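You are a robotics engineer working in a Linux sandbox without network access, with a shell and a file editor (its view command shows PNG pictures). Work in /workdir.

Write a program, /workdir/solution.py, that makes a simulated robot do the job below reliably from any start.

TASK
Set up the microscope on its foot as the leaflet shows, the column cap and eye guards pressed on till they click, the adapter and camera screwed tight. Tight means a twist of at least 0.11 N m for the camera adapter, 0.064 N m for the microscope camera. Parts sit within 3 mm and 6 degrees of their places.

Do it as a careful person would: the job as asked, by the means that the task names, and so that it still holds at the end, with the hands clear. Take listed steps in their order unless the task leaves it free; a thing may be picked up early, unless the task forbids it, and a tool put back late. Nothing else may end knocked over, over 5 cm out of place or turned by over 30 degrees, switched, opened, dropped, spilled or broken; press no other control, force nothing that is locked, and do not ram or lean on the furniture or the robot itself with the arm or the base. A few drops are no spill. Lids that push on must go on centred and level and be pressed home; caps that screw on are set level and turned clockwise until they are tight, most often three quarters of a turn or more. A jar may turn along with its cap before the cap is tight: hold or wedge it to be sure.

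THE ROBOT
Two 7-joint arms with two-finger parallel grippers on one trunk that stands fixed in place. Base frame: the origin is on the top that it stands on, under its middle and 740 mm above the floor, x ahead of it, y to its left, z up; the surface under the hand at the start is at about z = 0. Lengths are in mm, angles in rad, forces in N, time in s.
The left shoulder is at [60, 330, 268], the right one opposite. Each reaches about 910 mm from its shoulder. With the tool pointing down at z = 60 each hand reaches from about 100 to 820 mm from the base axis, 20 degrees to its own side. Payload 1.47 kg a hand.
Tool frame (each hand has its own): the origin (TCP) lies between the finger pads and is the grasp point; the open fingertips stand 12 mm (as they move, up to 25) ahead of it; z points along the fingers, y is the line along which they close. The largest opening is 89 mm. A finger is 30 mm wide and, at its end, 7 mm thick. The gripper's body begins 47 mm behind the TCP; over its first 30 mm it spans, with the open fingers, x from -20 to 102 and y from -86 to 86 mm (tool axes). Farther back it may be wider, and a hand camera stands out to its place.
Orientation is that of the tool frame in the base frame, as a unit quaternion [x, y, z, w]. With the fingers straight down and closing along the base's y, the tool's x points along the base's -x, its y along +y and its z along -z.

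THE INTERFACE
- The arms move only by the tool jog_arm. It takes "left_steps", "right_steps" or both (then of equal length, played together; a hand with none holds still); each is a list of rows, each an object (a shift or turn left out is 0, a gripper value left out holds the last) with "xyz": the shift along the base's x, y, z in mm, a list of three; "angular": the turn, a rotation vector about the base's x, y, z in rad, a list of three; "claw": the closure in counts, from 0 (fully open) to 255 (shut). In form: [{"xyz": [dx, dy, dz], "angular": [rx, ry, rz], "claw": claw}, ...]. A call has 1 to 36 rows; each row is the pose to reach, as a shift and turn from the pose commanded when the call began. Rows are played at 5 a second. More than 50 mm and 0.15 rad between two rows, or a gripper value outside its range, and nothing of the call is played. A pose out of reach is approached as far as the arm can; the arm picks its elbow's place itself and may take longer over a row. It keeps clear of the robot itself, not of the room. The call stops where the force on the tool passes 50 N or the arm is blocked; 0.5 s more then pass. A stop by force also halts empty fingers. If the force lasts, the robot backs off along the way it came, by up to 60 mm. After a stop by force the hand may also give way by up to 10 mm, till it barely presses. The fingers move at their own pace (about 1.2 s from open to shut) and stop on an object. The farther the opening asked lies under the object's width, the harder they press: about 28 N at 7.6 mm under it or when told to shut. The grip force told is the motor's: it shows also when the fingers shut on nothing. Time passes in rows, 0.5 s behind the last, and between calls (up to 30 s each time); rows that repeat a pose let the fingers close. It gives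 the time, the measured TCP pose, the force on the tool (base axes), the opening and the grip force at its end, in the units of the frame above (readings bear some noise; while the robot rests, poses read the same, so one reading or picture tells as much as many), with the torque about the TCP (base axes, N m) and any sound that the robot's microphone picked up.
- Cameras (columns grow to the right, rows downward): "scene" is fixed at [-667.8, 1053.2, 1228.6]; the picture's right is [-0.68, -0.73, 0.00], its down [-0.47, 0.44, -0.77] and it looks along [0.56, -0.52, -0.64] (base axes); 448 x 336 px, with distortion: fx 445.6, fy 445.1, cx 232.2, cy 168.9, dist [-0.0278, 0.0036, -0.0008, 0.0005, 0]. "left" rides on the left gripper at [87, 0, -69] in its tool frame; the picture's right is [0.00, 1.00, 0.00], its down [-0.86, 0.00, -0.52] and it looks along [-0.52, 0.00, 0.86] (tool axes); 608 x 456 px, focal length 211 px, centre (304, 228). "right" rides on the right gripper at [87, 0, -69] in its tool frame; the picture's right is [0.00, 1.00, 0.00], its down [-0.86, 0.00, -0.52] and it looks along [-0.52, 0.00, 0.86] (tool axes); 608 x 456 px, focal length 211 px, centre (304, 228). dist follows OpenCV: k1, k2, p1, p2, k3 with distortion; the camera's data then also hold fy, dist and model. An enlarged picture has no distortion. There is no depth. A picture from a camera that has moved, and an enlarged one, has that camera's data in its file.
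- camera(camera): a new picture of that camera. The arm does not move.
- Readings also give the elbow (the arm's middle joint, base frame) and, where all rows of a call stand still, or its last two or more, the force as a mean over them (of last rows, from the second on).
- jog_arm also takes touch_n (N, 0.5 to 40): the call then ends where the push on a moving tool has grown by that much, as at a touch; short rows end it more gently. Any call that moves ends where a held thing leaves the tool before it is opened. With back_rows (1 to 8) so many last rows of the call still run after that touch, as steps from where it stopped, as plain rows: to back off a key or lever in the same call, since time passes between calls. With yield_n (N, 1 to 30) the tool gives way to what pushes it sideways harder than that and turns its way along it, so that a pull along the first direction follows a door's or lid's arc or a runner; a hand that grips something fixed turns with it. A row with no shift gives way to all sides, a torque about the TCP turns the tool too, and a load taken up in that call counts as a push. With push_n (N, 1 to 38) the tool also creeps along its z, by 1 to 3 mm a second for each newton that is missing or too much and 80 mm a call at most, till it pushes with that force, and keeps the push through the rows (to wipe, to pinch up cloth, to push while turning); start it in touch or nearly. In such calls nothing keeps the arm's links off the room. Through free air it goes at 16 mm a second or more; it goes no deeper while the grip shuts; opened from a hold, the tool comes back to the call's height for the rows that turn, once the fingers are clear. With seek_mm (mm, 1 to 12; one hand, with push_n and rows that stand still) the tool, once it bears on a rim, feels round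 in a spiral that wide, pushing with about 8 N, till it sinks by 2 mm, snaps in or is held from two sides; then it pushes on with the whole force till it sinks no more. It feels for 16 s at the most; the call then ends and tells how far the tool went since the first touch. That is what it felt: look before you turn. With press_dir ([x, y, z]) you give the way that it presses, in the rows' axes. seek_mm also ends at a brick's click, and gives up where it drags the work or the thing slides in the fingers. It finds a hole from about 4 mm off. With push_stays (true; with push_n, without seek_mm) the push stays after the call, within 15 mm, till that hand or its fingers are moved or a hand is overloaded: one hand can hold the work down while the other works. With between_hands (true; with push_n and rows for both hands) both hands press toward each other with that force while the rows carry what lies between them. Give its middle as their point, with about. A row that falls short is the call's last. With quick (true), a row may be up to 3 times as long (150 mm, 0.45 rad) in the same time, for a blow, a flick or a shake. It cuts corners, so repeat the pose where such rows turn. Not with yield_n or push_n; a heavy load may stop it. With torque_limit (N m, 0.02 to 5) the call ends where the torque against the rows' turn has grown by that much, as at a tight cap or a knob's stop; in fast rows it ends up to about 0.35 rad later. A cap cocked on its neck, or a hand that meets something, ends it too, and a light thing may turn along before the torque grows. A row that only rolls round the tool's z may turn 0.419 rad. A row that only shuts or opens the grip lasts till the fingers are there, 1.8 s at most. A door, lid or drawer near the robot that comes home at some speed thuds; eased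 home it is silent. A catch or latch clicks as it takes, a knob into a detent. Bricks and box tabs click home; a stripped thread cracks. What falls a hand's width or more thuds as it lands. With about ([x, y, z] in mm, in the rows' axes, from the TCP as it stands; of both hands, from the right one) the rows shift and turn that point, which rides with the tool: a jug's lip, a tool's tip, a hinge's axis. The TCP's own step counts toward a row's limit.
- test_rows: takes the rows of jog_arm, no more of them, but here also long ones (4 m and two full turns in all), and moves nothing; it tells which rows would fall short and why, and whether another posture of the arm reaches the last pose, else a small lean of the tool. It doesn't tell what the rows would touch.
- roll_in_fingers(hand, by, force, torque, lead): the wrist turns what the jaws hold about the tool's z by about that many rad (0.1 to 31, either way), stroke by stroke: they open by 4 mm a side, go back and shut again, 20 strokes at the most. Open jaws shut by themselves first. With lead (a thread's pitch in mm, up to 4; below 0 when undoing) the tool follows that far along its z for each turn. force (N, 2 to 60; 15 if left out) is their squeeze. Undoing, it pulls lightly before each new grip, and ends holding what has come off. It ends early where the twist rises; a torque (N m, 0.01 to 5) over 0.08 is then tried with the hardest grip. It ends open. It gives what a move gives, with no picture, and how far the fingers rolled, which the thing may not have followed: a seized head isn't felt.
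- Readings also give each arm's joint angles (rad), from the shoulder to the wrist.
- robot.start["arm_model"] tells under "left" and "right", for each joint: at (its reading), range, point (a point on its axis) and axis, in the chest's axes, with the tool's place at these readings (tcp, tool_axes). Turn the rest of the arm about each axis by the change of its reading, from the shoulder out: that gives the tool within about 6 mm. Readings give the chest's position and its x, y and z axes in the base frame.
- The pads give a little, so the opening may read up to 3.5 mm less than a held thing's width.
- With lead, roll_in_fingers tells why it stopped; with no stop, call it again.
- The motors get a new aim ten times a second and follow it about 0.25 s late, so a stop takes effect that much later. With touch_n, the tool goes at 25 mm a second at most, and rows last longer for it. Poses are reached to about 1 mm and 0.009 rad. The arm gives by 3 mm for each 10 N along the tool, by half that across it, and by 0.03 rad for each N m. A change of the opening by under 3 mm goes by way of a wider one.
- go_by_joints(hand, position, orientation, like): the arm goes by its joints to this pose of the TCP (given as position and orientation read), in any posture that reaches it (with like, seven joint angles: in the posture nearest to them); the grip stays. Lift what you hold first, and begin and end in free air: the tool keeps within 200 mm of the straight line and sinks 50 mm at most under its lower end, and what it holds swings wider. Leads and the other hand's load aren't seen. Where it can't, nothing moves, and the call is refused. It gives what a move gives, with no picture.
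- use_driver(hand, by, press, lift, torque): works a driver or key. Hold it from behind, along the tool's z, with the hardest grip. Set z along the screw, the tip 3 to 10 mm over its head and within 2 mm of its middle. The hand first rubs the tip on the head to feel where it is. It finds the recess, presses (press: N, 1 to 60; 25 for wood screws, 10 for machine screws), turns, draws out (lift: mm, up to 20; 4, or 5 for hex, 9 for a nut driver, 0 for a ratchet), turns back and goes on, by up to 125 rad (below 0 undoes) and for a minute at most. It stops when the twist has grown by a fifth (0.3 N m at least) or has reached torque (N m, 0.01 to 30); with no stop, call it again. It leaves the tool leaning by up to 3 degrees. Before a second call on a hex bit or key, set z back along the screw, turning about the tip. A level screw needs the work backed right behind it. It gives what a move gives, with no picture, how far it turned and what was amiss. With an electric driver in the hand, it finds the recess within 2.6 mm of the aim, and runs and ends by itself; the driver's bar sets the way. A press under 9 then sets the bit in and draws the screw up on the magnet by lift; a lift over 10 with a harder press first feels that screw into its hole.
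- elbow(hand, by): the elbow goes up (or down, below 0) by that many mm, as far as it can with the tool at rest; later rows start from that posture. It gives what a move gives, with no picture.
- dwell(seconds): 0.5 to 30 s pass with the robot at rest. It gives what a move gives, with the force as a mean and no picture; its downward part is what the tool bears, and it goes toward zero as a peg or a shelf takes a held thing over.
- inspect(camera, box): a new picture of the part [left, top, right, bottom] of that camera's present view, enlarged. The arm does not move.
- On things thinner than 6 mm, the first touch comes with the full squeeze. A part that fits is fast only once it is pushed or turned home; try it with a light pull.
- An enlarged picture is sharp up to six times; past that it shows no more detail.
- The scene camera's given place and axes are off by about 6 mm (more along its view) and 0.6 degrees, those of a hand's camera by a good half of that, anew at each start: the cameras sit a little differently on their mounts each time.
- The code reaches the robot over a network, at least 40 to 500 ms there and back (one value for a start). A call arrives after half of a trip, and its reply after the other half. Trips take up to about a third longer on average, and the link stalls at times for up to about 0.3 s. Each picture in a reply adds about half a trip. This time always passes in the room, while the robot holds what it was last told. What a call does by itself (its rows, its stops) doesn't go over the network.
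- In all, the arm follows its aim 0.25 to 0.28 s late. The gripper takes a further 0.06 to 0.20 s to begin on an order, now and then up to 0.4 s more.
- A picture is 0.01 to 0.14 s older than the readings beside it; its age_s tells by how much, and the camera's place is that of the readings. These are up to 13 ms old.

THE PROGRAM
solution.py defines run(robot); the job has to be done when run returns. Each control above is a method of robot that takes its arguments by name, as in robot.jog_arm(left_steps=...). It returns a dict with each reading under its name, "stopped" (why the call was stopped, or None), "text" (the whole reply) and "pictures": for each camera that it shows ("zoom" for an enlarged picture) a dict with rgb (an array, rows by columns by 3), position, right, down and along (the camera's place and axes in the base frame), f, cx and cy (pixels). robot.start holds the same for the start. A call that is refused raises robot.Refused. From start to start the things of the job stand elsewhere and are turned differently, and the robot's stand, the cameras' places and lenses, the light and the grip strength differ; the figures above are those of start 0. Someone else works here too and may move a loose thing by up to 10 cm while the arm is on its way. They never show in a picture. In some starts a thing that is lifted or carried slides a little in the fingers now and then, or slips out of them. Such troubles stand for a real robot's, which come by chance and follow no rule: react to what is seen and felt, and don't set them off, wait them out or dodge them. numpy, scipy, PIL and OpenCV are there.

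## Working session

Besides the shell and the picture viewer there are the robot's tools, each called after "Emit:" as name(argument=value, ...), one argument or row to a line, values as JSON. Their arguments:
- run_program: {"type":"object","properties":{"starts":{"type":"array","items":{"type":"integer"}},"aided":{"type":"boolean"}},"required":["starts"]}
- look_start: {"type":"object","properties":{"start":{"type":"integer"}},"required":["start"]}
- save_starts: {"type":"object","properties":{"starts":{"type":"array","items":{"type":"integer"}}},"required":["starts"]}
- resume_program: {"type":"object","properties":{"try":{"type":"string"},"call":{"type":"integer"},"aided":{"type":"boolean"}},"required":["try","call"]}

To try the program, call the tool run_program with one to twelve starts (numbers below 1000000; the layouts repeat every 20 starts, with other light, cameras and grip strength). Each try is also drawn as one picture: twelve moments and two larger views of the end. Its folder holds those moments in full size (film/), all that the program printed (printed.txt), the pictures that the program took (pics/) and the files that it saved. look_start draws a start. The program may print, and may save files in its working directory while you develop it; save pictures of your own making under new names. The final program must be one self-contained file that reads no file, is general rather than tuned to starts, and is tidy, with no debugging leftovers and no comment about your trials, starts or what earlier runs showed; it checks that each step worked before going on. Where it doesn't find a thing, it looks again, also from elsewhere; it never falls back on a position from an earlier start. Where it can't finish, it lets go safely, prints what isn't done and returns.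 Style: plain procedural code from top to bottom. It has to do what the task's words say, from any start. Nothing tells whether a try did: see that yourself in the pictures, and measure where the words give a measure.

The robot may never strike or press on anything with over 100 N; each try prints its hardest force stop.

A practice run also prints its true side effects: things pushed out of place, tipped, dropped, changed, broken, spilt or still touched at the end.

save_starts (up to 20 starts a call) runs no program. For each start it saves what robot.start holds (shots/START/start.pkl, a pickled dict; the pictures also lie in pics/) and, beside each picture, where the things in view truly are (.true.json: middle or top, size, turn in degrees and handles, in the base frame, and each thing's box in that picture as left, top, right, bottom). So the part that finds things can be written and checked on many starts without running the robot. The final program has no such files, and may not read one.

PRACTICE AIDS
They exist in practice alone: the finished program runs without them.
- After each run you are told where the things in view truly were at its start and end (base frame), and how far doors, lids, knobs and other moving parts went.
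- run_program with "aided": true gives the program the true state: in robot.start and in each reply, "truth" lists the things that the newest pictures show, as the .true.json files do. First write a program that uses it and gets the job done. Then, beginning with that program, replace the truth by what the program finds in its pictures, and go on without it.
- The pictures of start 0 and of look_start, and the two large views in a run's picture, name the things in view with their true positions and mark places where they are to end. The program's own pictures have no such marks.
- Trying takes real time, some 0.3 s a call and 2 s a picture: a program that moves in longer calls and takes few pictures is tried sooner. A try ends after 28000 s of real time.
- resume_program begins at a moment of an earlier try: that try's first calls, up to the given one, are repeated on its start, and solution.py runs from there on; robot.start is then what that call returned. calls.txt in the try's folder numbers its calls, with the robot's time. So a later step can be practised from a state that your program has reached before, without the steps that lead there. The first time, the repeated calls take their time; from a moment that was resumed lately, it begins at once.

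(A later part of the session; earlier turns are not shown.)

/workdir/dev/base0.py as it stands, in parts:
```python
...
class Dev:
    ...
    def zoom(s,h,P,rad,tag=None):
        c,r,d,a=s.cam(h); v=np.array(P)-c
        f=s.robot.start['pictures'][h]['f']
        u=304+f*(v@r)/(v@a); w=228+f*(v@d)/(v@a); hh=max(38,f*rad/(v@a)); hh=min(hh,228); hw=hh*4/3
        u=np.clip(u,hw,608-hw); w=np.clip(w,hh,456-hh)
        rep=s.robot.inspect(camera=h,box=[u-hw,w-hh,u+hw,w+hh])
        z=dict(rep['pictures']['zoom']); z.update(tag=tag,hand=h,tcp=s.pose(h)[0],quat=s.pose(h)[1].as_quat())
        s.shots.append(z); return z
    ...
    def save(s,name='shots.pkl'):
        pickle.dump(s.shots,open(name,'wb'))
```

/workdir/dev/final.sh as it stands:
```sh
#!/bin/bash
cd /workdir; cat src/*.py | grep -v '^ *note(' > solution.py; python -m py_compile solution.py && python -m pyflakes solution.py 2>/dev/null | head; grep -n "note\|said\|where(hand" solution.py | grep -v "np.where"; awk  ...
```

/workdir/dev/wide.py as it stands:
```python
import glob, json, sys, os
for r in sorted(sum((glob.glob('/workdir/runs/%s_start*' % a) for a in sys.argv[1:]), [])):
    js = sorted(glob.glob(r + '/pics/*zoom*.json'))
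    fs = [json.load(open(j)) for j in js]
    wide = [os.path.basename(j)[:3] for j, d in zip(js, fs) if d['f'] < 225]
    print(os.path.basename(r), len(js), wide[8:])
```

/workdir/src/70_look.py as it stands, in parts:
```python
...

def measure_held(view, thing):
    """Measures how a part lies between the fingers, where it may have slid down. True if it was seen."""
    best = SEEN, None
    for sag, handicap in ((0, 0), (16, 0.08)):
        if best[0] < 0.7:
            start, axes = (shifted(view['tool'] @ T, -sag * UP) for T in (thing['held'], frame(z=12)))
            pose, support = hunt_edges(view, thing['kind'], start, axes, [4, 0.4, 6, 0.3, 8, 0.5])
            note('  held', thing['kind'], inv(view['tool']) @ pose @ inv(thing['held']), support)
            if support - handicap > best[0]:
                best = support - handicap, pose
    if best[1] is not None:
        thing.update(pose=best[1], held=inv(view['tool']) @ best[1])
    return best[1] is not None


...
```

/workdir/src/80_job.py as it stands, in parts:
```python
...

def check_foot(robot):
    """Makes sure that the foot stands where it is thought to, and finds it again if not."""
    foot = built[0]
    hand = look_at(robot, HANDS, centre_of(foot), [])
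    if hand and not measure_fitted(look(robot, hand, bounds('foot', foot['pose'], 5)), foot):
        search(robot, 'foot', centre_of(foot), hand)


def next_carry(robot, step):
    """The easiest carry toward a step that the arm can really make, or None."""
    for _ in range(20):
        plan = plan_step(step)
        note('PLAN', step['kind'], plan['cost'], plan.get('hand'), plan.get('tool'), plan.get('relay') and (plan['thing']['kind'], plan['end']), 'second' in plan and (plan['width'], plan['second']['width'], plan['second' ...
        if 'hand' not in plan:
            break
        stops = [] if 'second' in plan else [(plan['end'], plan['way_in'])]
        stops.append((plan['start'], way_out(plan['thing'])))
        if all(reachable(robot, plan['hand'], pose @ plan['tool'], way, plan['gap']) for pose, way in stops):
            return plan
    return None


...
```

Emit:
resume_program(
  try="034_start189",
  call=532,
)

```text
start 189: the program ran to its end; ended at 1585 s after 175 calls; force stops 0; side effects: none; picture: runs/038_start189/film.png
truly, at the start (base frame, mm): microscope foot middle [392.0, 20.0, 39.0], turned -89.0 degrees; board clamp middle [182.0, 330.0, 8.0], turned 104.0 degrees; practice board middle [272.0, 305.0, 14.0], turned -90.0 degrees; spot lamp middle [415.0, 160.0, 34.0], turned 102.0 degrees; spot lamp middle [177.0, 121.0, 34.0], turned 56.0 degrees; microscope column middle [569.0, 28.0, 97.0], turned -166.0 degrees; spacer sleeve middle [555.0, 205.0, 18.0], turned 28.0 degrees; focus bracket middle [403.0, 251.0, 32.0], turned -91.0 degrees; zoom body middle [168.0, -204.0, 48.0], turned -12.0 degrees; prism head middle [312.0, -168.0, 35.0], turned 114.0 degrees; microscope eyepiece middle [448.0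, -321.0, 25.0], turned 91.0 degrees; microscope eyepiece middle [315.0, -342.0, 25.0], turned 1.0 degrees; column cap middle [520.0, 359.0, 7.0], turned -47.0 degrees; eye guard middle [133.0, -25.0, 7.0], turned -176.0 degrees; eye guard middle [179.0, -283.0, 7.0], turned -88.0 degrees; camera adapter middle [433.0, -151.0, 18.0], turned -7.0 degrees
truly, at the end (base frame, mm): microscope foot middle [393.0, 19.0, 39.0], turned -90.0 degrees; board clamp middle [378.0, 19.0, 26.0], turned -90.0 degrees; practice board middle [378.0, 19.0, 32.0], turned -90.0 degrees; spot lamp middle [377.0, 76.0, 52.0], turned -90.0 degrees; spot lamp middle [378.0, -38.0, 52.0], turned 90.0 degrees; spacer sleeve middle [473.0, 19.0, 96.0], turned 90.0 degrees; focus bracket middle [418.0, 19.0, 145.0], turned -89.0 degrees; zoom body middle [376.0, 18.0, 151.0], turned 88.0 degrees; prism head middle [370.0, 19.0, 219.0], turned -92.0 degrees; microscope eyepiece middle [329.0, -11.0, 248.0], turned -45.0 degrees; microscope eyepiece middle [332.0, 51.0, 248.0], turned 137.0 degrees; eye guard middle [314.0, -10.0, 269.0], turned -38.0 degrees; eye guard middle [316.0, 52.0, 269.0], turned -67.0 degrees; camera adapter middle [396.0, 18.0, 251.0], turned -130.0 degrees; microscope camera middle [396.0, 18.0, 283.0], turned -90.0 degrees; silicone pad middle [288.0, 615.0, 14.0], turned -90.0 degrees
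The microscope is set up.
```

```bash
cd /workdir && grep -v confirm runs/038_start189/log.txt | cut -c1-200 | sed -n '5,22p'; echo ...; cut -c1-200 runs/038_start189/log.txt | tail -22
```

```text
11 t1136 STEP 16 camera 15:32:28 cpu 14 rss 198
11 t1136 PLAN camera 12.37 left [-11.7, 0.4, 20.0][88.1, 0.0, 90.0] (camera [339.9, -280.0, 23.0][179.9, 89.9, 90.0]) False
17 t1168 travel left [537.9, 14.9, 115.2][-11.6, 25.0, 179.2] False None [5.94, -3.55, 17.72] [0.39, 0.72, 0.21, 1.27, -0.0, 1.44, 0.38]
20 t1173 travel left [452.7, 18.2, 215.0][-0.0, 0.0, 180.0] True None [-0.21, 0.56, 0.3] [0.42, 0.12, 0.26, 1.94, -0.04, 1.09, 0.69]
22 t1174   measured foot [-0.7, 0.6, -0.2][-0.2, 0.0, 0.3] 0.74
22 t1174 PLAN camera 14.16 right [-21.0, -10.3, 20.0][88.1, 0.0, 90.0] (camera [320.0, 230.1, 23.0][89.9, 89.9, 90.0]) False
28 t1198 travel right [531.8, 16.2, 128.0][-11.6, 25.0, 179.2] True None [-1.15, 1.38, -0.29] [0.7, 0.8, -0.29, 1.18, 0.46, 1.56, 0.57]
29 t1198 identify camera ((camera [539.0, 35.0, 29.3][171.7, 66.9, -88.1] 0.43))
29 t1198 seen camera [539.0, 35.0, 29.3][171.7, 66.9, -88.1] 0.43 (2.14 1.24)
31 t1198 recognise camera (([554.0, 14.6, 14.4][-11.2, -57.9, -0.2] 1.21) ([503.9, 21.0, 14.4][169.2, -57.9, -0.2] 1.17) ([557.1, 8.5, 22.9][-105.2, 89.9, 88.1] 0.97) ([541.0, 19.6, 0.0][17.2, 0.0, 0.
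34 t1210 travel right [554.7, 8.0, 215.0][150.0, 0.0, 180.0] True None [0.42, -0.19, 0.1] [0.55, 0.45, 0.06, 1.47, -0.02, 1.22, -2.0]
39 t1230 travel right [513.0, 15.7, 215.0][-0.0, 0.0, 180.0] True None [-0.5, -0.18, 0.2] [0.9, 0.36, -0.3, 1.63, 0.12, 1.17, 0.57]
42 t1230 recognise camera (([537.8, 34.4, 23.0][-8.3, 89.8, 92.8] 1.34) ([554.9, 7.5, 14.4][-12.4, -57.9, -0.2] 1.11) ([529.5, 8.5, -0.0][8.8, -0.0, 0.0] 1.03) ([534.7, 16.5, -0.0][-9.0, 0.0, 0.0] 1.0
45 t1241 travel right [551.3, 4.8, 215.0][150.0, 0.0, 180.0] True None [0.04, 0.61, -0.3] [0.58, 0.44, 0.03, 1.5, -0.02, 1.21, -2.0]
47 t1241 PLAN camera 14.13 right [-22.3, -7.3, 20.0][80.0, 0.0, 90.0] (camera [320.0, 230.1, 23.0][89.9, 89.9, 90.0]) False
51 t1269 travel right [531.8, 15.3, 125.8][-11.0, 25.0, 179.5] True None [-0.34, 0.21, 0.47] [0.68, 0.81, -0.26, 1.17, 0.45, 1.56, 0.56]
52 t1269 identify camera ((camera [536.4, 34.7, 27.4][171.7, 75.0, -88.3] 0.59))
52 t1269 seen camera [536.4, 34.7, 27.4][171.7, 75.0, -88.3] 0.59 (0.39 0.83)
...
139 t1505 turned 178.5 815.47 [396.2, 17.4, 303.2][166.7, 1.8, 179.9] [0.32, 0.04, 0.0] [0.9, 1.9, 5.9] (0.35 -5.76) 
145 t1524 turned 178.5 993.97 [396.6, 18.1, 303.6][167.9, 1.4, 180.0] [0.36, 0.23, 0.03] [-3.8, 1.2, 5.0] (0.35 -5.58) 
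150 t1539 turned 75.04 1069.01 [396.7, 18.8, 303.3][-87.1, 0.7, -179.1] [0.02, 0.02, -0.04] [-0.1, -1.1, 1.1] (2.27 -3.84) stopped in row 17 (left hand): the torque grew by the amount asked; the comma
155 t1549 turned 3.33 1072.34 [395.3, 18.6, 302.9][89.7, 0.6, 179.2] [0.05, 0.02, -0.06] [1.6, 0.1, -0.5] (5.24 -0.7) stopped in row 3 (left hand): the torque grew by the amount asked; the commanded p
155 t1549 RELEASE [396.3, 18.3, 263.7][89.9, -0.0, -0.9] 45.9 stopped in row 3 (left hand): the torque grew by the amount asked; the commanded pose is now the measured one
158 t1552   measured head [1.5, 0.1, 0.6][0.4, -0.2, -0.1] 0.84
158 t1552   measured adapter [-1.9, -0.1, -0.1][1.4, -0.7, 0.3] 0.7
158 t1552   seated camera [1.2, -0.1, 0.1][4.7, 0.6, -1.0] 0.9
158 t1552 SOUNDS ()
162 t1564 travel left [489.9, 29.0, 321.7][-150.0, 0.0, -180.0] True None [-0.84, 0.55, -0.78] [0.18, 0.17, 0.48, 1.59, -0.08, 1.4, -1.95]
164 t1564   measured foot [-0.5, -1.0, 0.0][0.1, -0.8, 0.1] 0.85
164 t1564   measured column [1.8, -0.2, 0.1][-0.1, 1.3, -0.0] 0.72
164 t1564   seated cap [0.2, -0.3, -0.7][0.0, 0.1, 0.3] 0.9
166 t1568 travel left [332.2, -10.9, 379.1][180.0, 0.0, 180.0] True None [-0.77, -1.15, -1.23] [0.27, -0.15, 0.57, 1.75, 0.08, 1.52, -2.31]
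168 t1569   measured head [-1.1, 0.4, 0.3][-0.0, -0.6, -0.3] 0.81
168 t1569   measured eyepiece [0.4, 0.4, 0.2][-0.0, -0.0, 0.0] 0.88
168 t1569   seated guard [-0.0, -0.1, -0.9][0.2, -0.1, 0.8] 0.88
170 t1573 travel left [332.5, 62.5, 379.9][-150.0, 0.0, -180.0] True None [0.37, 0.78, 0.28] [0.18, -0.35, 0.47, 1.92, 0.16, 1.55, -2.0]
172 t1574   measured head [0.5, -0.1, -0.0][-0.1, 0.0, -0.0] 0.86
172 t1574   measured eyepiece [0.7, 0.1, 0.2][0.4, -0.1, 0.4] 0.88
172 t1574   seated guard [-0.1, -0.1, -0.8][-0.0, -0.0, -0.2] 0.88
175 t1585 END real 726 cpu 78 rss 200
```

View /workdir/runs/038_start189/film.png

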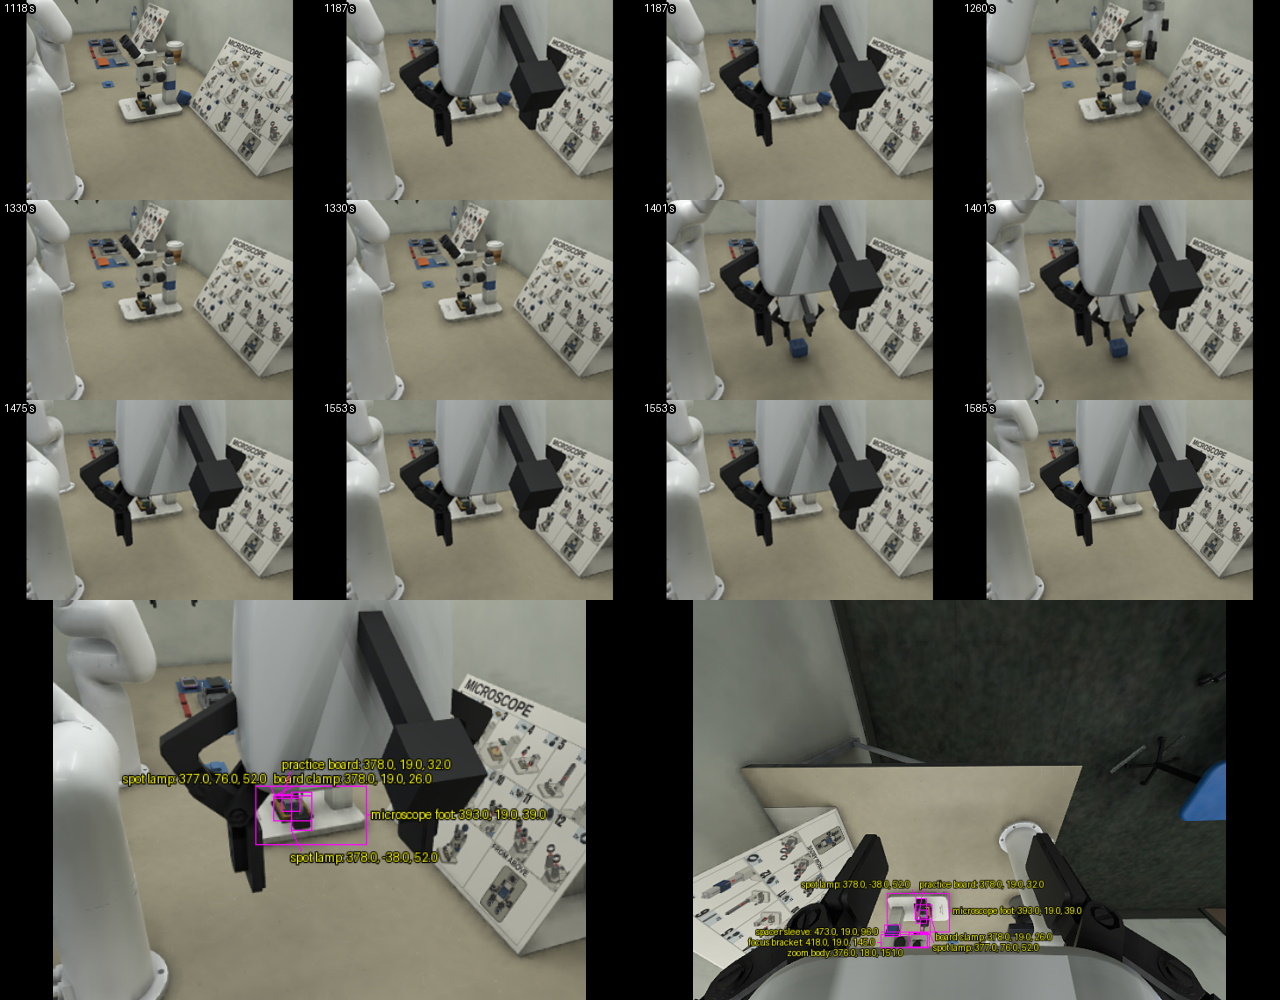

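```bash
cd /workdir && dev/final.sh && python dev/lint.py | grep -v shadow; cp solution.py dev/final_v9.py; rm -rf dev/src_v9; cp -r src dev/src_v9; md5sum solution.py; diff solution.py dev/final_v8.py | grep '^<' | head -70; grep -n "open(\|pickle\|truth" solution.py
```

```text
2036 solution.py
unused globals ['run']
forward in take {'check_foot'}
305af0745afb570beb6e6e09816a2c3d  solution.py
< sounds = []         # what was heard in each move
< def touching(hand):
<     """True if a hand has been stopped by something or bears on it."""
<     return 'force' in (readings['stopped'] or '') or norm(np.array(readings[hand + '_ft_force'])) > 12
< 
< 
<         reply = robot.jog_arm(**rows_for(hand, chunk, gap), **options)
<         readings.update(reply)
<         sounds.append(reply.get('heard', ''))
< @functools.cache
< def core(kind):
<     """A slim block from one end of a part to the other, if both ends lie on its axis."""
<     length = corners(kind)[:, 2].max()
<     on_axis = distance_to(SHAPES[kind], np.outer([0, length], UP)).max() < 3
<     return [block('black', 10, length, 0.1, -5, 5, at=frame(z=length / 2, roll=90))] if on_axis else []
< 
< 
<     """The ways to pinch a part's blocks or its ends from above, however it lies, with the tool in the part's frame."""
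<     for solid in SHAPES[kind] + core(kind):
<         if abs(grip['tool'][2, 1]) > 0.9:       # a finger would cover the part's top
<             continue
< def plumb(hand, T, height):
<     """The highest pose straight over this one, below a height, for which the hand need not move aside."""
<     poses = (raised(hand, T, level) for level in np.arange(height - 20, T[2, 3], -20))
<     return next((pose for pose in poses if norm((pose - T)[:2, 3]) < 1), T)
< 
< 
<     rise, fall = plumb(hand, start, across[0][2, 3]), plumb(hand, goal, across[-1][2, 3])
<     return line(start, rise) + line(rise, across[0]) + across[1:] + line(across[-1], fall) + line(fall, goal)
<         rise = plumb(hand, start, 420)
<         if play(robot, hand, line(measured(hand), start) + line(start, rise) + line(rise, raised(hand, start, 420))):
<         if not (arrived or readings['stopped'] or touching(hand)) and apart(measured(hand), goal)[0] < 20:
<         if arrived or attempt or touching(hand) or load and not holding(hand, load):
<         if touching(hand):
<             check_foot(robot)
< def popped_off(robot):
<     """If a pop was heard, looks at the parts that clicked on. Gives the kinds of those that aren't seen in place."""
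<     kinds = []
<     for thing, step in zip(built[1:], STEPS):
<         if 'click' in step and any('pop' in sound for sound in sounds):
<             hand = look_at(robot, HANDS, centre_of(thing), [])
<             if not (hand and seated(robot, hand, thing, step, thing['pose'], 4)):
<                 kinds.append(thing['kind'])
<     return kinds
< 
< 
<     for store in (readings, sounds, mounts, table_tints, things, built, room, failures):
<     undone = []
<         undone = popped_off(robot)
<     undone += (['foot'] + [step['kind'] for step in STEPS])[len(built):]
```

```bash
cd /workdir && python - <<'E'
import re
s = open('src/80_job.py').read()
a = s.index('def check_foot'); b = s.index('def next_carry')
body = s[a:b].rstrip('\n') + '\n'
open('src/80_job.py', 'w').write(s[:a] + s[b:])
t = open('src/70_look.py').read()
k = t.index('def measure_held')
open('src/70_look.py', 'w').write(t[:k] + body + '\n\n' + t[k:])
E
dev/final.sh && python dev/lint.py | grep -v shadow; cp solution.py dev/final_v9.py; rm -rf dev/src_v9; cp -r src dev/src_v9; md5sum solution.py; python -c "import solution; print(solution.run)"
```

```text
2036 solution.py
unused globals ['run']
7789f298679e69329c4beb1e00809c34  solution.py
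<function run at 0x7fb16184eca0>
```

Emit:
run_program(
  starts=[200,201,202,203,204,209],
)

```text
start 200: the program ran to its end; ended at 995 s after 503 calls; force stops 0; side effects: none; picture: runs/039_start200/film.png
truly, at the start (base frame, mm): microscope foot middle [370.0, 150.0, 39.0], turned -90.0 degrees; board clamp middle [391.0, 311.0, 8.0], turned -48.0 degrees; practice board middle [272.0, 405.0, 14.0], turned -90.0 degrees; spot lamp middle [237.0, 310.0, 34.0], turned 9.0 degrees; spot lamp middle [472.0, 434.0, 34.0], turned 157.0 degrees; microscope column middle [628.0, 376.0, 97.0], turned 4.0 degrees; spacer sleeve middle [379.0, 538.0, 18.0], turned -127.0 degrees; focus bracket middle [575.0, 251.0, 32.0], turned 100.0 degrees; zoom body middle [153.0, 190.0, 48.0], turned 173.0 degrees; prism head middle [443.0, -68.0, 35.0], turned 63.0 degrees; microscope eyepiece middle [225.0, 5.0, 25.0], turned -176.0 degrees; microscope eyepiece middle [452.0, -213.0, 25.0], turned 121.0 degrees; column cap middle [509.0, 363.0, 7.0], turned -41.0 degrees; eye guard middle [175.0, 74.0, 7.0], turned 180.0 degrees; eye guard middle [134.0, -257.0, 7.0], turned -137.0 degrees; camera adapter middle [341.0, -53.0, 18.0], turned -91.0 degrees
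truly, at the end (base frame, mm): microscope foot middle [370.0, 150.0, 39.0], turned -90.0 degrees; board clamp middle [355.0, 150.0, 26.0], turned -90.0 degrees; practice board middle [355.0, 150.0, 32.0], turned -90.0 degrees; spot lamp middle [355.0, 93.0, 52.0], turned 90.0 degrees; spot lamp middle [355.0, 207.0, 52.0], turned -90.0 degrees; microscope column middle [449.0, 150.0, 115.0], turned -90.0 degrees; spacer sleeve middle [450.0, 150.0, 96.0], turned 90.0 degrees; focus bracket middle [395.0, 149.0, 145.0], turned -90.0 degrees; zoom body middle [354.0, 149.0, 151.0], turned 87.0 degrees; prism head middle [347.0, 150.0, 219.0], turned -93.0 degrees; microscope eyepiece middle [309.0, 183.0, 248.0], turned -141.0 degrees; microscope eyepiece middle [306.0, 121.0, 248.0], turned 151.0 degrees; column cap middle [449.0, 150.0, 211.0], turned -61.0 degrees; eye guard middle [290.0, 122.0, 269.0], turned 167.0 degrees; eye guard middle [294.0, 184.0, 269.0], turned 40.0 degrees; camera adapter middle [373.0, 148.0, 251.0], turned -153.0 degrees
The microscope is set up.

start 201: the program ran to its end; ended at 1161 s after 529 calls; force stops 0; side effects: none; picture: runs/039_start201/film.png
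truly, at the start (base frame, mm): microscope foot middle [367.0, 47.0, 39.0], turned -97.0 degrees; board clamp middle [196.0, 210.0, 8.0], turned 140.0 degrees; practice board middle [272.0, 305.0, 14.0], turned -90.0 degrees; spot lamp middle [564.0, 246.0, 34.0], turned -134.0 degrees; spot lamp middle [140.0, 450.0, 34.0], turned 11.0 degrees; microscope column middle [477.0, 260.0, 97.0], turned 168.0 degrees; spacer sleeve middle [536.0, 148.0, 18.0], turned 9.0 degrees; focus bracket middle [374.0, 378.0, 32.0], turned -175.0 degrees; zoom body middle [369.0, -380.0, 48.0], turned 74.0 degrees; prism head middle [436.0, -167.0, 35.0], turned -80.0 degrees; microscope eyepiece middle [177.0, -97.0, 25.0], turned 124.0 degrees; microscope eyepiece middle [340.0, -196.0, 25.0], turned -80.0 degrees; column cap middle [458.0, 461.0, 7.0], turned -38.0 degrees; eye guard middle [304.0, -113.0, 7.0], turned 99.0 degrees; eye guard middle [437.0, -291.0, 7.0], turned -20.0 degrees; camera adapter middle [260.0, -374.0, 18.0], turned 116.0 degrees
truly, at the end (base frame, mm): microscope foot middle [367.0, 47.0, 39.0], turned -97.0 degrees; board clamp middle [353.0, 49.0, 26.0], turned 83.0 degrees; practice board middle [353.0, 48.0, 32.0], turned -97.0 degrees; spot lamp middle [359.0, 105.0, 52.0], turned -97.0 degrees; spot lamp middle [346.0, -8.0, 52.0], turned 82.0 degrees; microscope column middle [446.0, 36.0, 115.0], turned 83.0 degrees; spacer sleeve middle [447.0, 36.0, 96.0], turned 83.0 degrees; focus bracket middle [392.0, 43.0, 145.0], turned -97.0 degrees; zoom body middle [352.0, 48.0, 151.0], turned -98.0 degrees; prism head middle [346.0, 49.0, 219.0], turned -97.0 degrees; microscope eyepiece middle [311.0, 84.0, 248.0], turned 173.0 degrees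; microscope eyepiece middle [303.0, 23.0, 248.0], turned -65.0 degrees; column cap middle [445.0, 36.0, 211.0], turned -96.0 degrees; eye guard middle [295.0, 86.0, 269.0], turned 135.0 degrees; eye guard middle [287.0, 25.0, 269.0], turned -153.0 degrees; camera adapter middle [372.0, 45.0, 251.0], turned -55.0 degrees
The microscope is set up.

start 202: the program ran to its end; ended at 1117 s after 538 calls; force stops 0; side effects: none; picture: runs/039_start202/film.png
truly, at the start (base frame, mm): microscope foot middle [176.0, -130.0, 39.0], turned 15.0 degrees; board clamp middle [334.0, -71.0, 8.0], turned 80.0 degrees; spot lamp middle [393.0, 102.0, 34.0], turned 20.0 degrees; spot lamp middle [409.0, 228.0, 34.0], turned 97.0 degrees; spacer sleeve middle [116.0, 194.0, 18.0], turned 169.0 degrees; focus bracket middle [599.0, -10.0, 32.0], turned 102.0 degrees; zoom body middle [503.0, -141.0, 48.0], turned 151.0 degrees; prism head middle [421.0, -433.0, 35.0], turned 92.0 degrees; microscope eyepiece middle [90.0, -444.0, 25.0], turned -53.0 degrees; microscope eyepiece middle [402.0, -330.0, 25.0], turned -172.0 degrees; column cap middle [476.0, 47.0, 7.0], turned 106.0 degrees; eye guard middle [400.0, -597.0, 7.0], turned 120.0 degrees; eye guard middle [226.0, -306.0, 7.0], turned -115.0 degrees; camera adapter middle [337.0, -410.0, 18.0], turned 179.0 degrees; microscope camera middle [381.0, -252.0, 20.0], turned 34.0 degrees; leaflet middle [586.0, -474.0, 133.0], turned -90.0 degrees
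truly, at the end (base frame, mm): microscope foot middle [176.0, -130.0, 39.0], turned 15.0 degrees; board clamp middle [181.0, -144.0, 26.0], turned -165.0 degrees; practice board middle [181.0, -144.0, 32.0], turned 15.0 degrees; spot lamp middle [126.0, -159.0, 52.0], turned 17.0 degrees; spot lamp middle [235.0, -129.0, 52.0], turned -165.0 degrees; microscope column middle [156.0, -53.0, 115.0], turned 15.0 degrees; focus bracket middle [170.0, -105.0, 145.0], turned 15.0 degrees; zoom body middle [181.0, -146.0, 151.0], turned 13.0 degrees; prism head middle [183.0, -152.0, 219.0], turned 14.0 degrees; microscope eyepiece middle [163.0, -198.0, 248.0], turned 39.0 degrees; microscope eyepiece middle [223.0, -183.0, 248.0], turned -25.0 degrees; column cap middle [156.0, -54.0, 211.0], turned -156.0 degrees; eye guard middle [226.0, -198.0, 269.0], turned 134.0 degrees; eye guard middle [166.0, -213.0, 269.0], turned -147.0 degrees; camera adapter middle [177.0, -126.0, 251.0], turned -130.0 degrees; microscope camera middle [177.0, -127.0, 283.0], turned 105.0 degrees
The microscope is set up.

start 203: the program ran to its end; ended at 1200 s after 532 calls; force stops 0; side effects: none; picture: runs/039_start203/film.png
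truly, at the start (base frame, mm): microscope foot middle [297.0, 194.0, 39.0], turned -88.0 degrees; board clamp middle [169.0, 370.0, 8.0], turned -127.0 degrees; practice board middle [272.0, 405.0, 14.0], turned -90.0 degrees; spot lamp middle [431.0, 439.0, 34.0], turned -159.0 degrees; spot lamp middle [328.0, 565.0, 34.0], turned -128.0 degrees; microscope column middle [498.0, 571.0, 97.0], turned 165.0 degrees; spacer sleeve middle [484.0, 175.0, 18.0], turned -1.0 degrees; focus bracket middle [515.0, 336.0, 32.0], turned 75.0 degrees; zoom body middle [178.0, -21.0, 48.0], turned -159.0 degrees; prism head middle [384.0, -28.0, 35.0], turned -130.0 degrees; microscope eyepiece middle [255.0, -239.0, 25.0], turned -64.0 degrees; microscope eyepiece middle [494.0, -58.0, 25.0], turned 143.0 degrees; column cap middle [358.0, 331.0, 7.0], turned 156.0 degrees; eye guard middle [498.0, 47.0, 7.0], turned 100.0 degrees; eye guard middle [363.0, -175.0, 7.0], turned 161.0 degrees; camera adapter middle [170.0, -220.0, 18.0], turned 9.0 degrees
truly, at the end (base frame, mm): microscope foot middle [297.0, 194.0, 39.0], turned -88.0 degrees; board clamp middle [283.0, 193.0, 26.0], turned 92.0 degrees; practice board middle [282.0, 192.0, 32.0], turned -88.0 degrees; spot lamp middle [280.0, 250.0, 52.0], turned -88.0 degrees; spot lamp middle [285.0, 136.0, 52.0], turned 93.0 degrees; microscope column middle [376.0, 197.0, 115.0], turned 92.0 degrees; spacer sleeve middle [377.0, 197.0, 96.0], turned -88.0 degrees; focus bracket middle [322.0, 195.0, 145.0], turned -88.0 degrees; zoom body middle [282.0, 193.0, 151.0], turned -88.0 degrees; prism head middle [275.0, 192.0, 219.0], turned -87.0 degrees; microscope eyepiece middle [234.0, 221.0, 248.0], turned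 -122.0 degrees; column cap middle [376.0, 197.0, 211.0], turned 104.0 degrees; eye guard middle [219.0, 220.0, 269.0], turned 163.0 degrees; eye guard middle [222.0, 158.0, 269.0], turned -110.0 degrees; camera adapter middle [302.0, 194.0, 251.0], turned -173.0 degrees; microscope camera middle [301.0, 194.0, 283.0], turned 99.0 degrees
The microscope is set up.

start 204: the program ran to its end; ended at 1018 s after 502 calls; force stops 0; side effects: none; picture: runs/039_start204/film.png
truly, at the start (base frame, mm): microscope foot middle [367.0, -138.0, 39.0], turned -93.0 degrees; board clamp middle [355.0, 217.0, 8.0], turned -86.0 degrees; practice board middle [272.0, 105.0, 14.0], turned -90.0 degrees; spot lamp middle [134.0, 187.0, 34.0], turned 82.0 degrees; spot lamp middle [462.0, 198.0, 34.0], turned -85.0 degrees; microscope column middle [424.0, 9.0, 97.0], turned 30.0 degrees; spacer sleeve middle [589.0, 115.0, 18.0], turned 0.0 degrees; focus bracket middle [573.0, -28.0, 32.0], turned -172.0 degrees; zoom body middle [154.0, -148.0, 48.0], turned 100.0 degrees; prism head middle [370.0, -397.0, 35.0], turned -109.0 degrees; microscope eyepiece middle [142.0, -452.0, 25.0], turned -25.0 degrees; microscope eyepiece middle [433.0, -492.0, 25.0], turned -2.0 degrees; column cap middle [541.0, 266.0, 7.0], turned 64.0 degrees; eye guard middle [470.0, -280.0, 7.0], turned -135.0 degrees; eye guard middle [214.0, -361.0, 7.0], turned 158.0 degrees; camera adapter middle [174.0, -267.0, 18.0], turned -116.0 degrees
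truly, at the end (base frame, mm): microscope foot middle [367.0, -138.0, 39.0], turned -93.0 degrees; board clamp middle [353.0, -137.0, 26.0], turned 87.0 degrees; practice board middle [353.0, -137.0, 32.0], turned -93.0 degrees; spot lamp middle [350.0, -193.0, 52.0], turned 87.0 degrees; spot lamp middle [356.0, -80.0, 52.0], turned -93.0 degrees; microscope column middle [447.0, -142.0, 115.0], turned -93.0 degrees; spacer sleeve middle [447.0, -142.0, 96.0], turned -94.0 degrees; focus bracket middle [393.0, -138.0, 145.0], turned -93.0 degrees; zoom body middle [352.0, -135.0, 151.0], turned -93.0 degrees; prism head middle [346.0, -135.0, 219.0], turned -92.0 degrees; microscope eyepiece middle [307.0, -103.0, 248.0], turned 39.0 degrees; microscope eyepiece middle [305.0, -165.0, 248.0], turned 171.0 degrees; column cap middle [446.0, -141.0, 211.0], turned 70.0 degrees; eye guard middle [290.0, -165.0, 269.0], turned -22.0 degrees; eye guard middle [291.0, -103.0, 269.0], turned -137.0 degrees; camera adapter middle [372.0, -136.0, 251.0], turned 136.0 degrees
The microscope is set up.

start 209: the program ran to its end; ended at 1144 s after 526 calls; force stops 0; side effects: none; picture: runs/039_start209/film.png
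truly, at the start (base frame, mm): microscope foot middle [392.0, 20.0, 39.0], turned -89.0 degrees; board clamp middle [182.0, 330.0, 8.0], turned 104.0 degrees; practice board middle [272.0, 305.0, 14.0], turned -90.0 degrees; spot lamp middle [415.0, 161.0, 34.0], turned 102.0 degrees; spot lamp middle [177.0, 121.0, 34.0], turned 56.0 degrees; microscope column middle [569.0, 28.0, 97.0], turned -166.0 degrees; spacer sleeve middle [555.0, 205.0, 18.0], turned 28.0 degrees; focus bracket middle [403.0, 251.0, 32.0], turned -91.0 degrees; zoom body middle [168.0, -204.0, 48.0], turned -12.0 degrees; prism head middle [313.0, -168.0, 35.0], turned 114.0 degrees; microscope eyepiece middle [449.0, -321.0, 25.0], turned 91.0 degrees; microscope eyepiece middle [315.0, -342.0, 25.0], turned 1.0 degrees; column cap middle [520.0, 359.0, 7.0], turned -47.0 degrees; eye guard middle [179.0, -283.0, 7.0], turned -88.0 degrees; camera adapter middle [433.0, -150.0, 18.0], turned -7.0 degrees; microscope camera middle [433.0, -389.0, 20.0], turned 18.0 degrees
truly, at the end (base frame, mm): microscope foot middle [393.0, 20.0, 39.0], turned -89.0 degrees; board clamp middle [378.0, 20.0, 26.0], turned -89.0 degrees; practice board middle [378.0, 20.0, 32.0], turned -90.0 degrees; spot lamp middle [377.0, 77.0, 52.0], turned -89.0 degrees; spot lamp middle [379.0, -37.0, 52.0], turned 91.0 degrees; microscope column middle [472.0, 22.0, 115.0], turned 91.0 degrees; spacer sleeve middle [472.0, 22.0, 96.0], turned -89.0 degrees; focus bracket middle [418.0, 21.0, 145.0], turned -89.0 degrees; zoom body middle [377.0, 20.0, 151.0], turned 90.0 degrees; prism head middle [370.0, 20.0, 219.0], turned -90.0 degrees; microscope eyepiece middle [331.0, -11.0, 248.0], turned -48.0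 degrees; column cap middle [471.0, 22.0, 211.0], turned -42.0 degrees; eye guard middle [315.0, -11.0, 269.0], turned -29.0 degrees; eye guard middle [315.0, 51.0, 269.0], turned -66.0 degrees; camera adapter middle [397.0, 20.0, 251.0], turned -30.0 degrees; microscope camera middle [396.0, 20.0, 283.0], turned 176.0 degrees
The microscope is set up.
```

```bash
cd /workdir; python dev/wide.py 039; cat > dev/last.py <<'E'
import sys, glob, os
from PIL import Image, ImageDraw
runs = sorted(glob.glob('/workdir/runs/%s_start*' % sys.argv[1]))
W, H = 400, 300
sheet = Image.new('RGB', (W * 4, H * ((len(runs) + 1) // 2)))
for k, r in enumerate(runs):
    for j, f in enumerate((sorted(glob.glob(r + '/film/[0-9]*.png'))[-1], sorted(glob.glob(r + '/pics/*zoom.png'), key=lambda p: int(os.path.basename(p).split('_')[0]))[-1])):
        im = Image.open(f).convert('RGB').resize((W, H))
        ImageDraw.Draw(im).text((4, 4), r.split('/')[-1], fill='red')
        sheet.paste(im, ((k % 2 * 2 + j) * W, k // 2 * H))
sheet.save('/workdir/v/last_%s.png' % sys.argv[1])
E
python dev/last.py 039
```

```text
039_start200 67 []
039_start201 68 []
039_start202 68 []
039_start203 73 ['121']
039_start204 69 []
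039_start209 69 []
```

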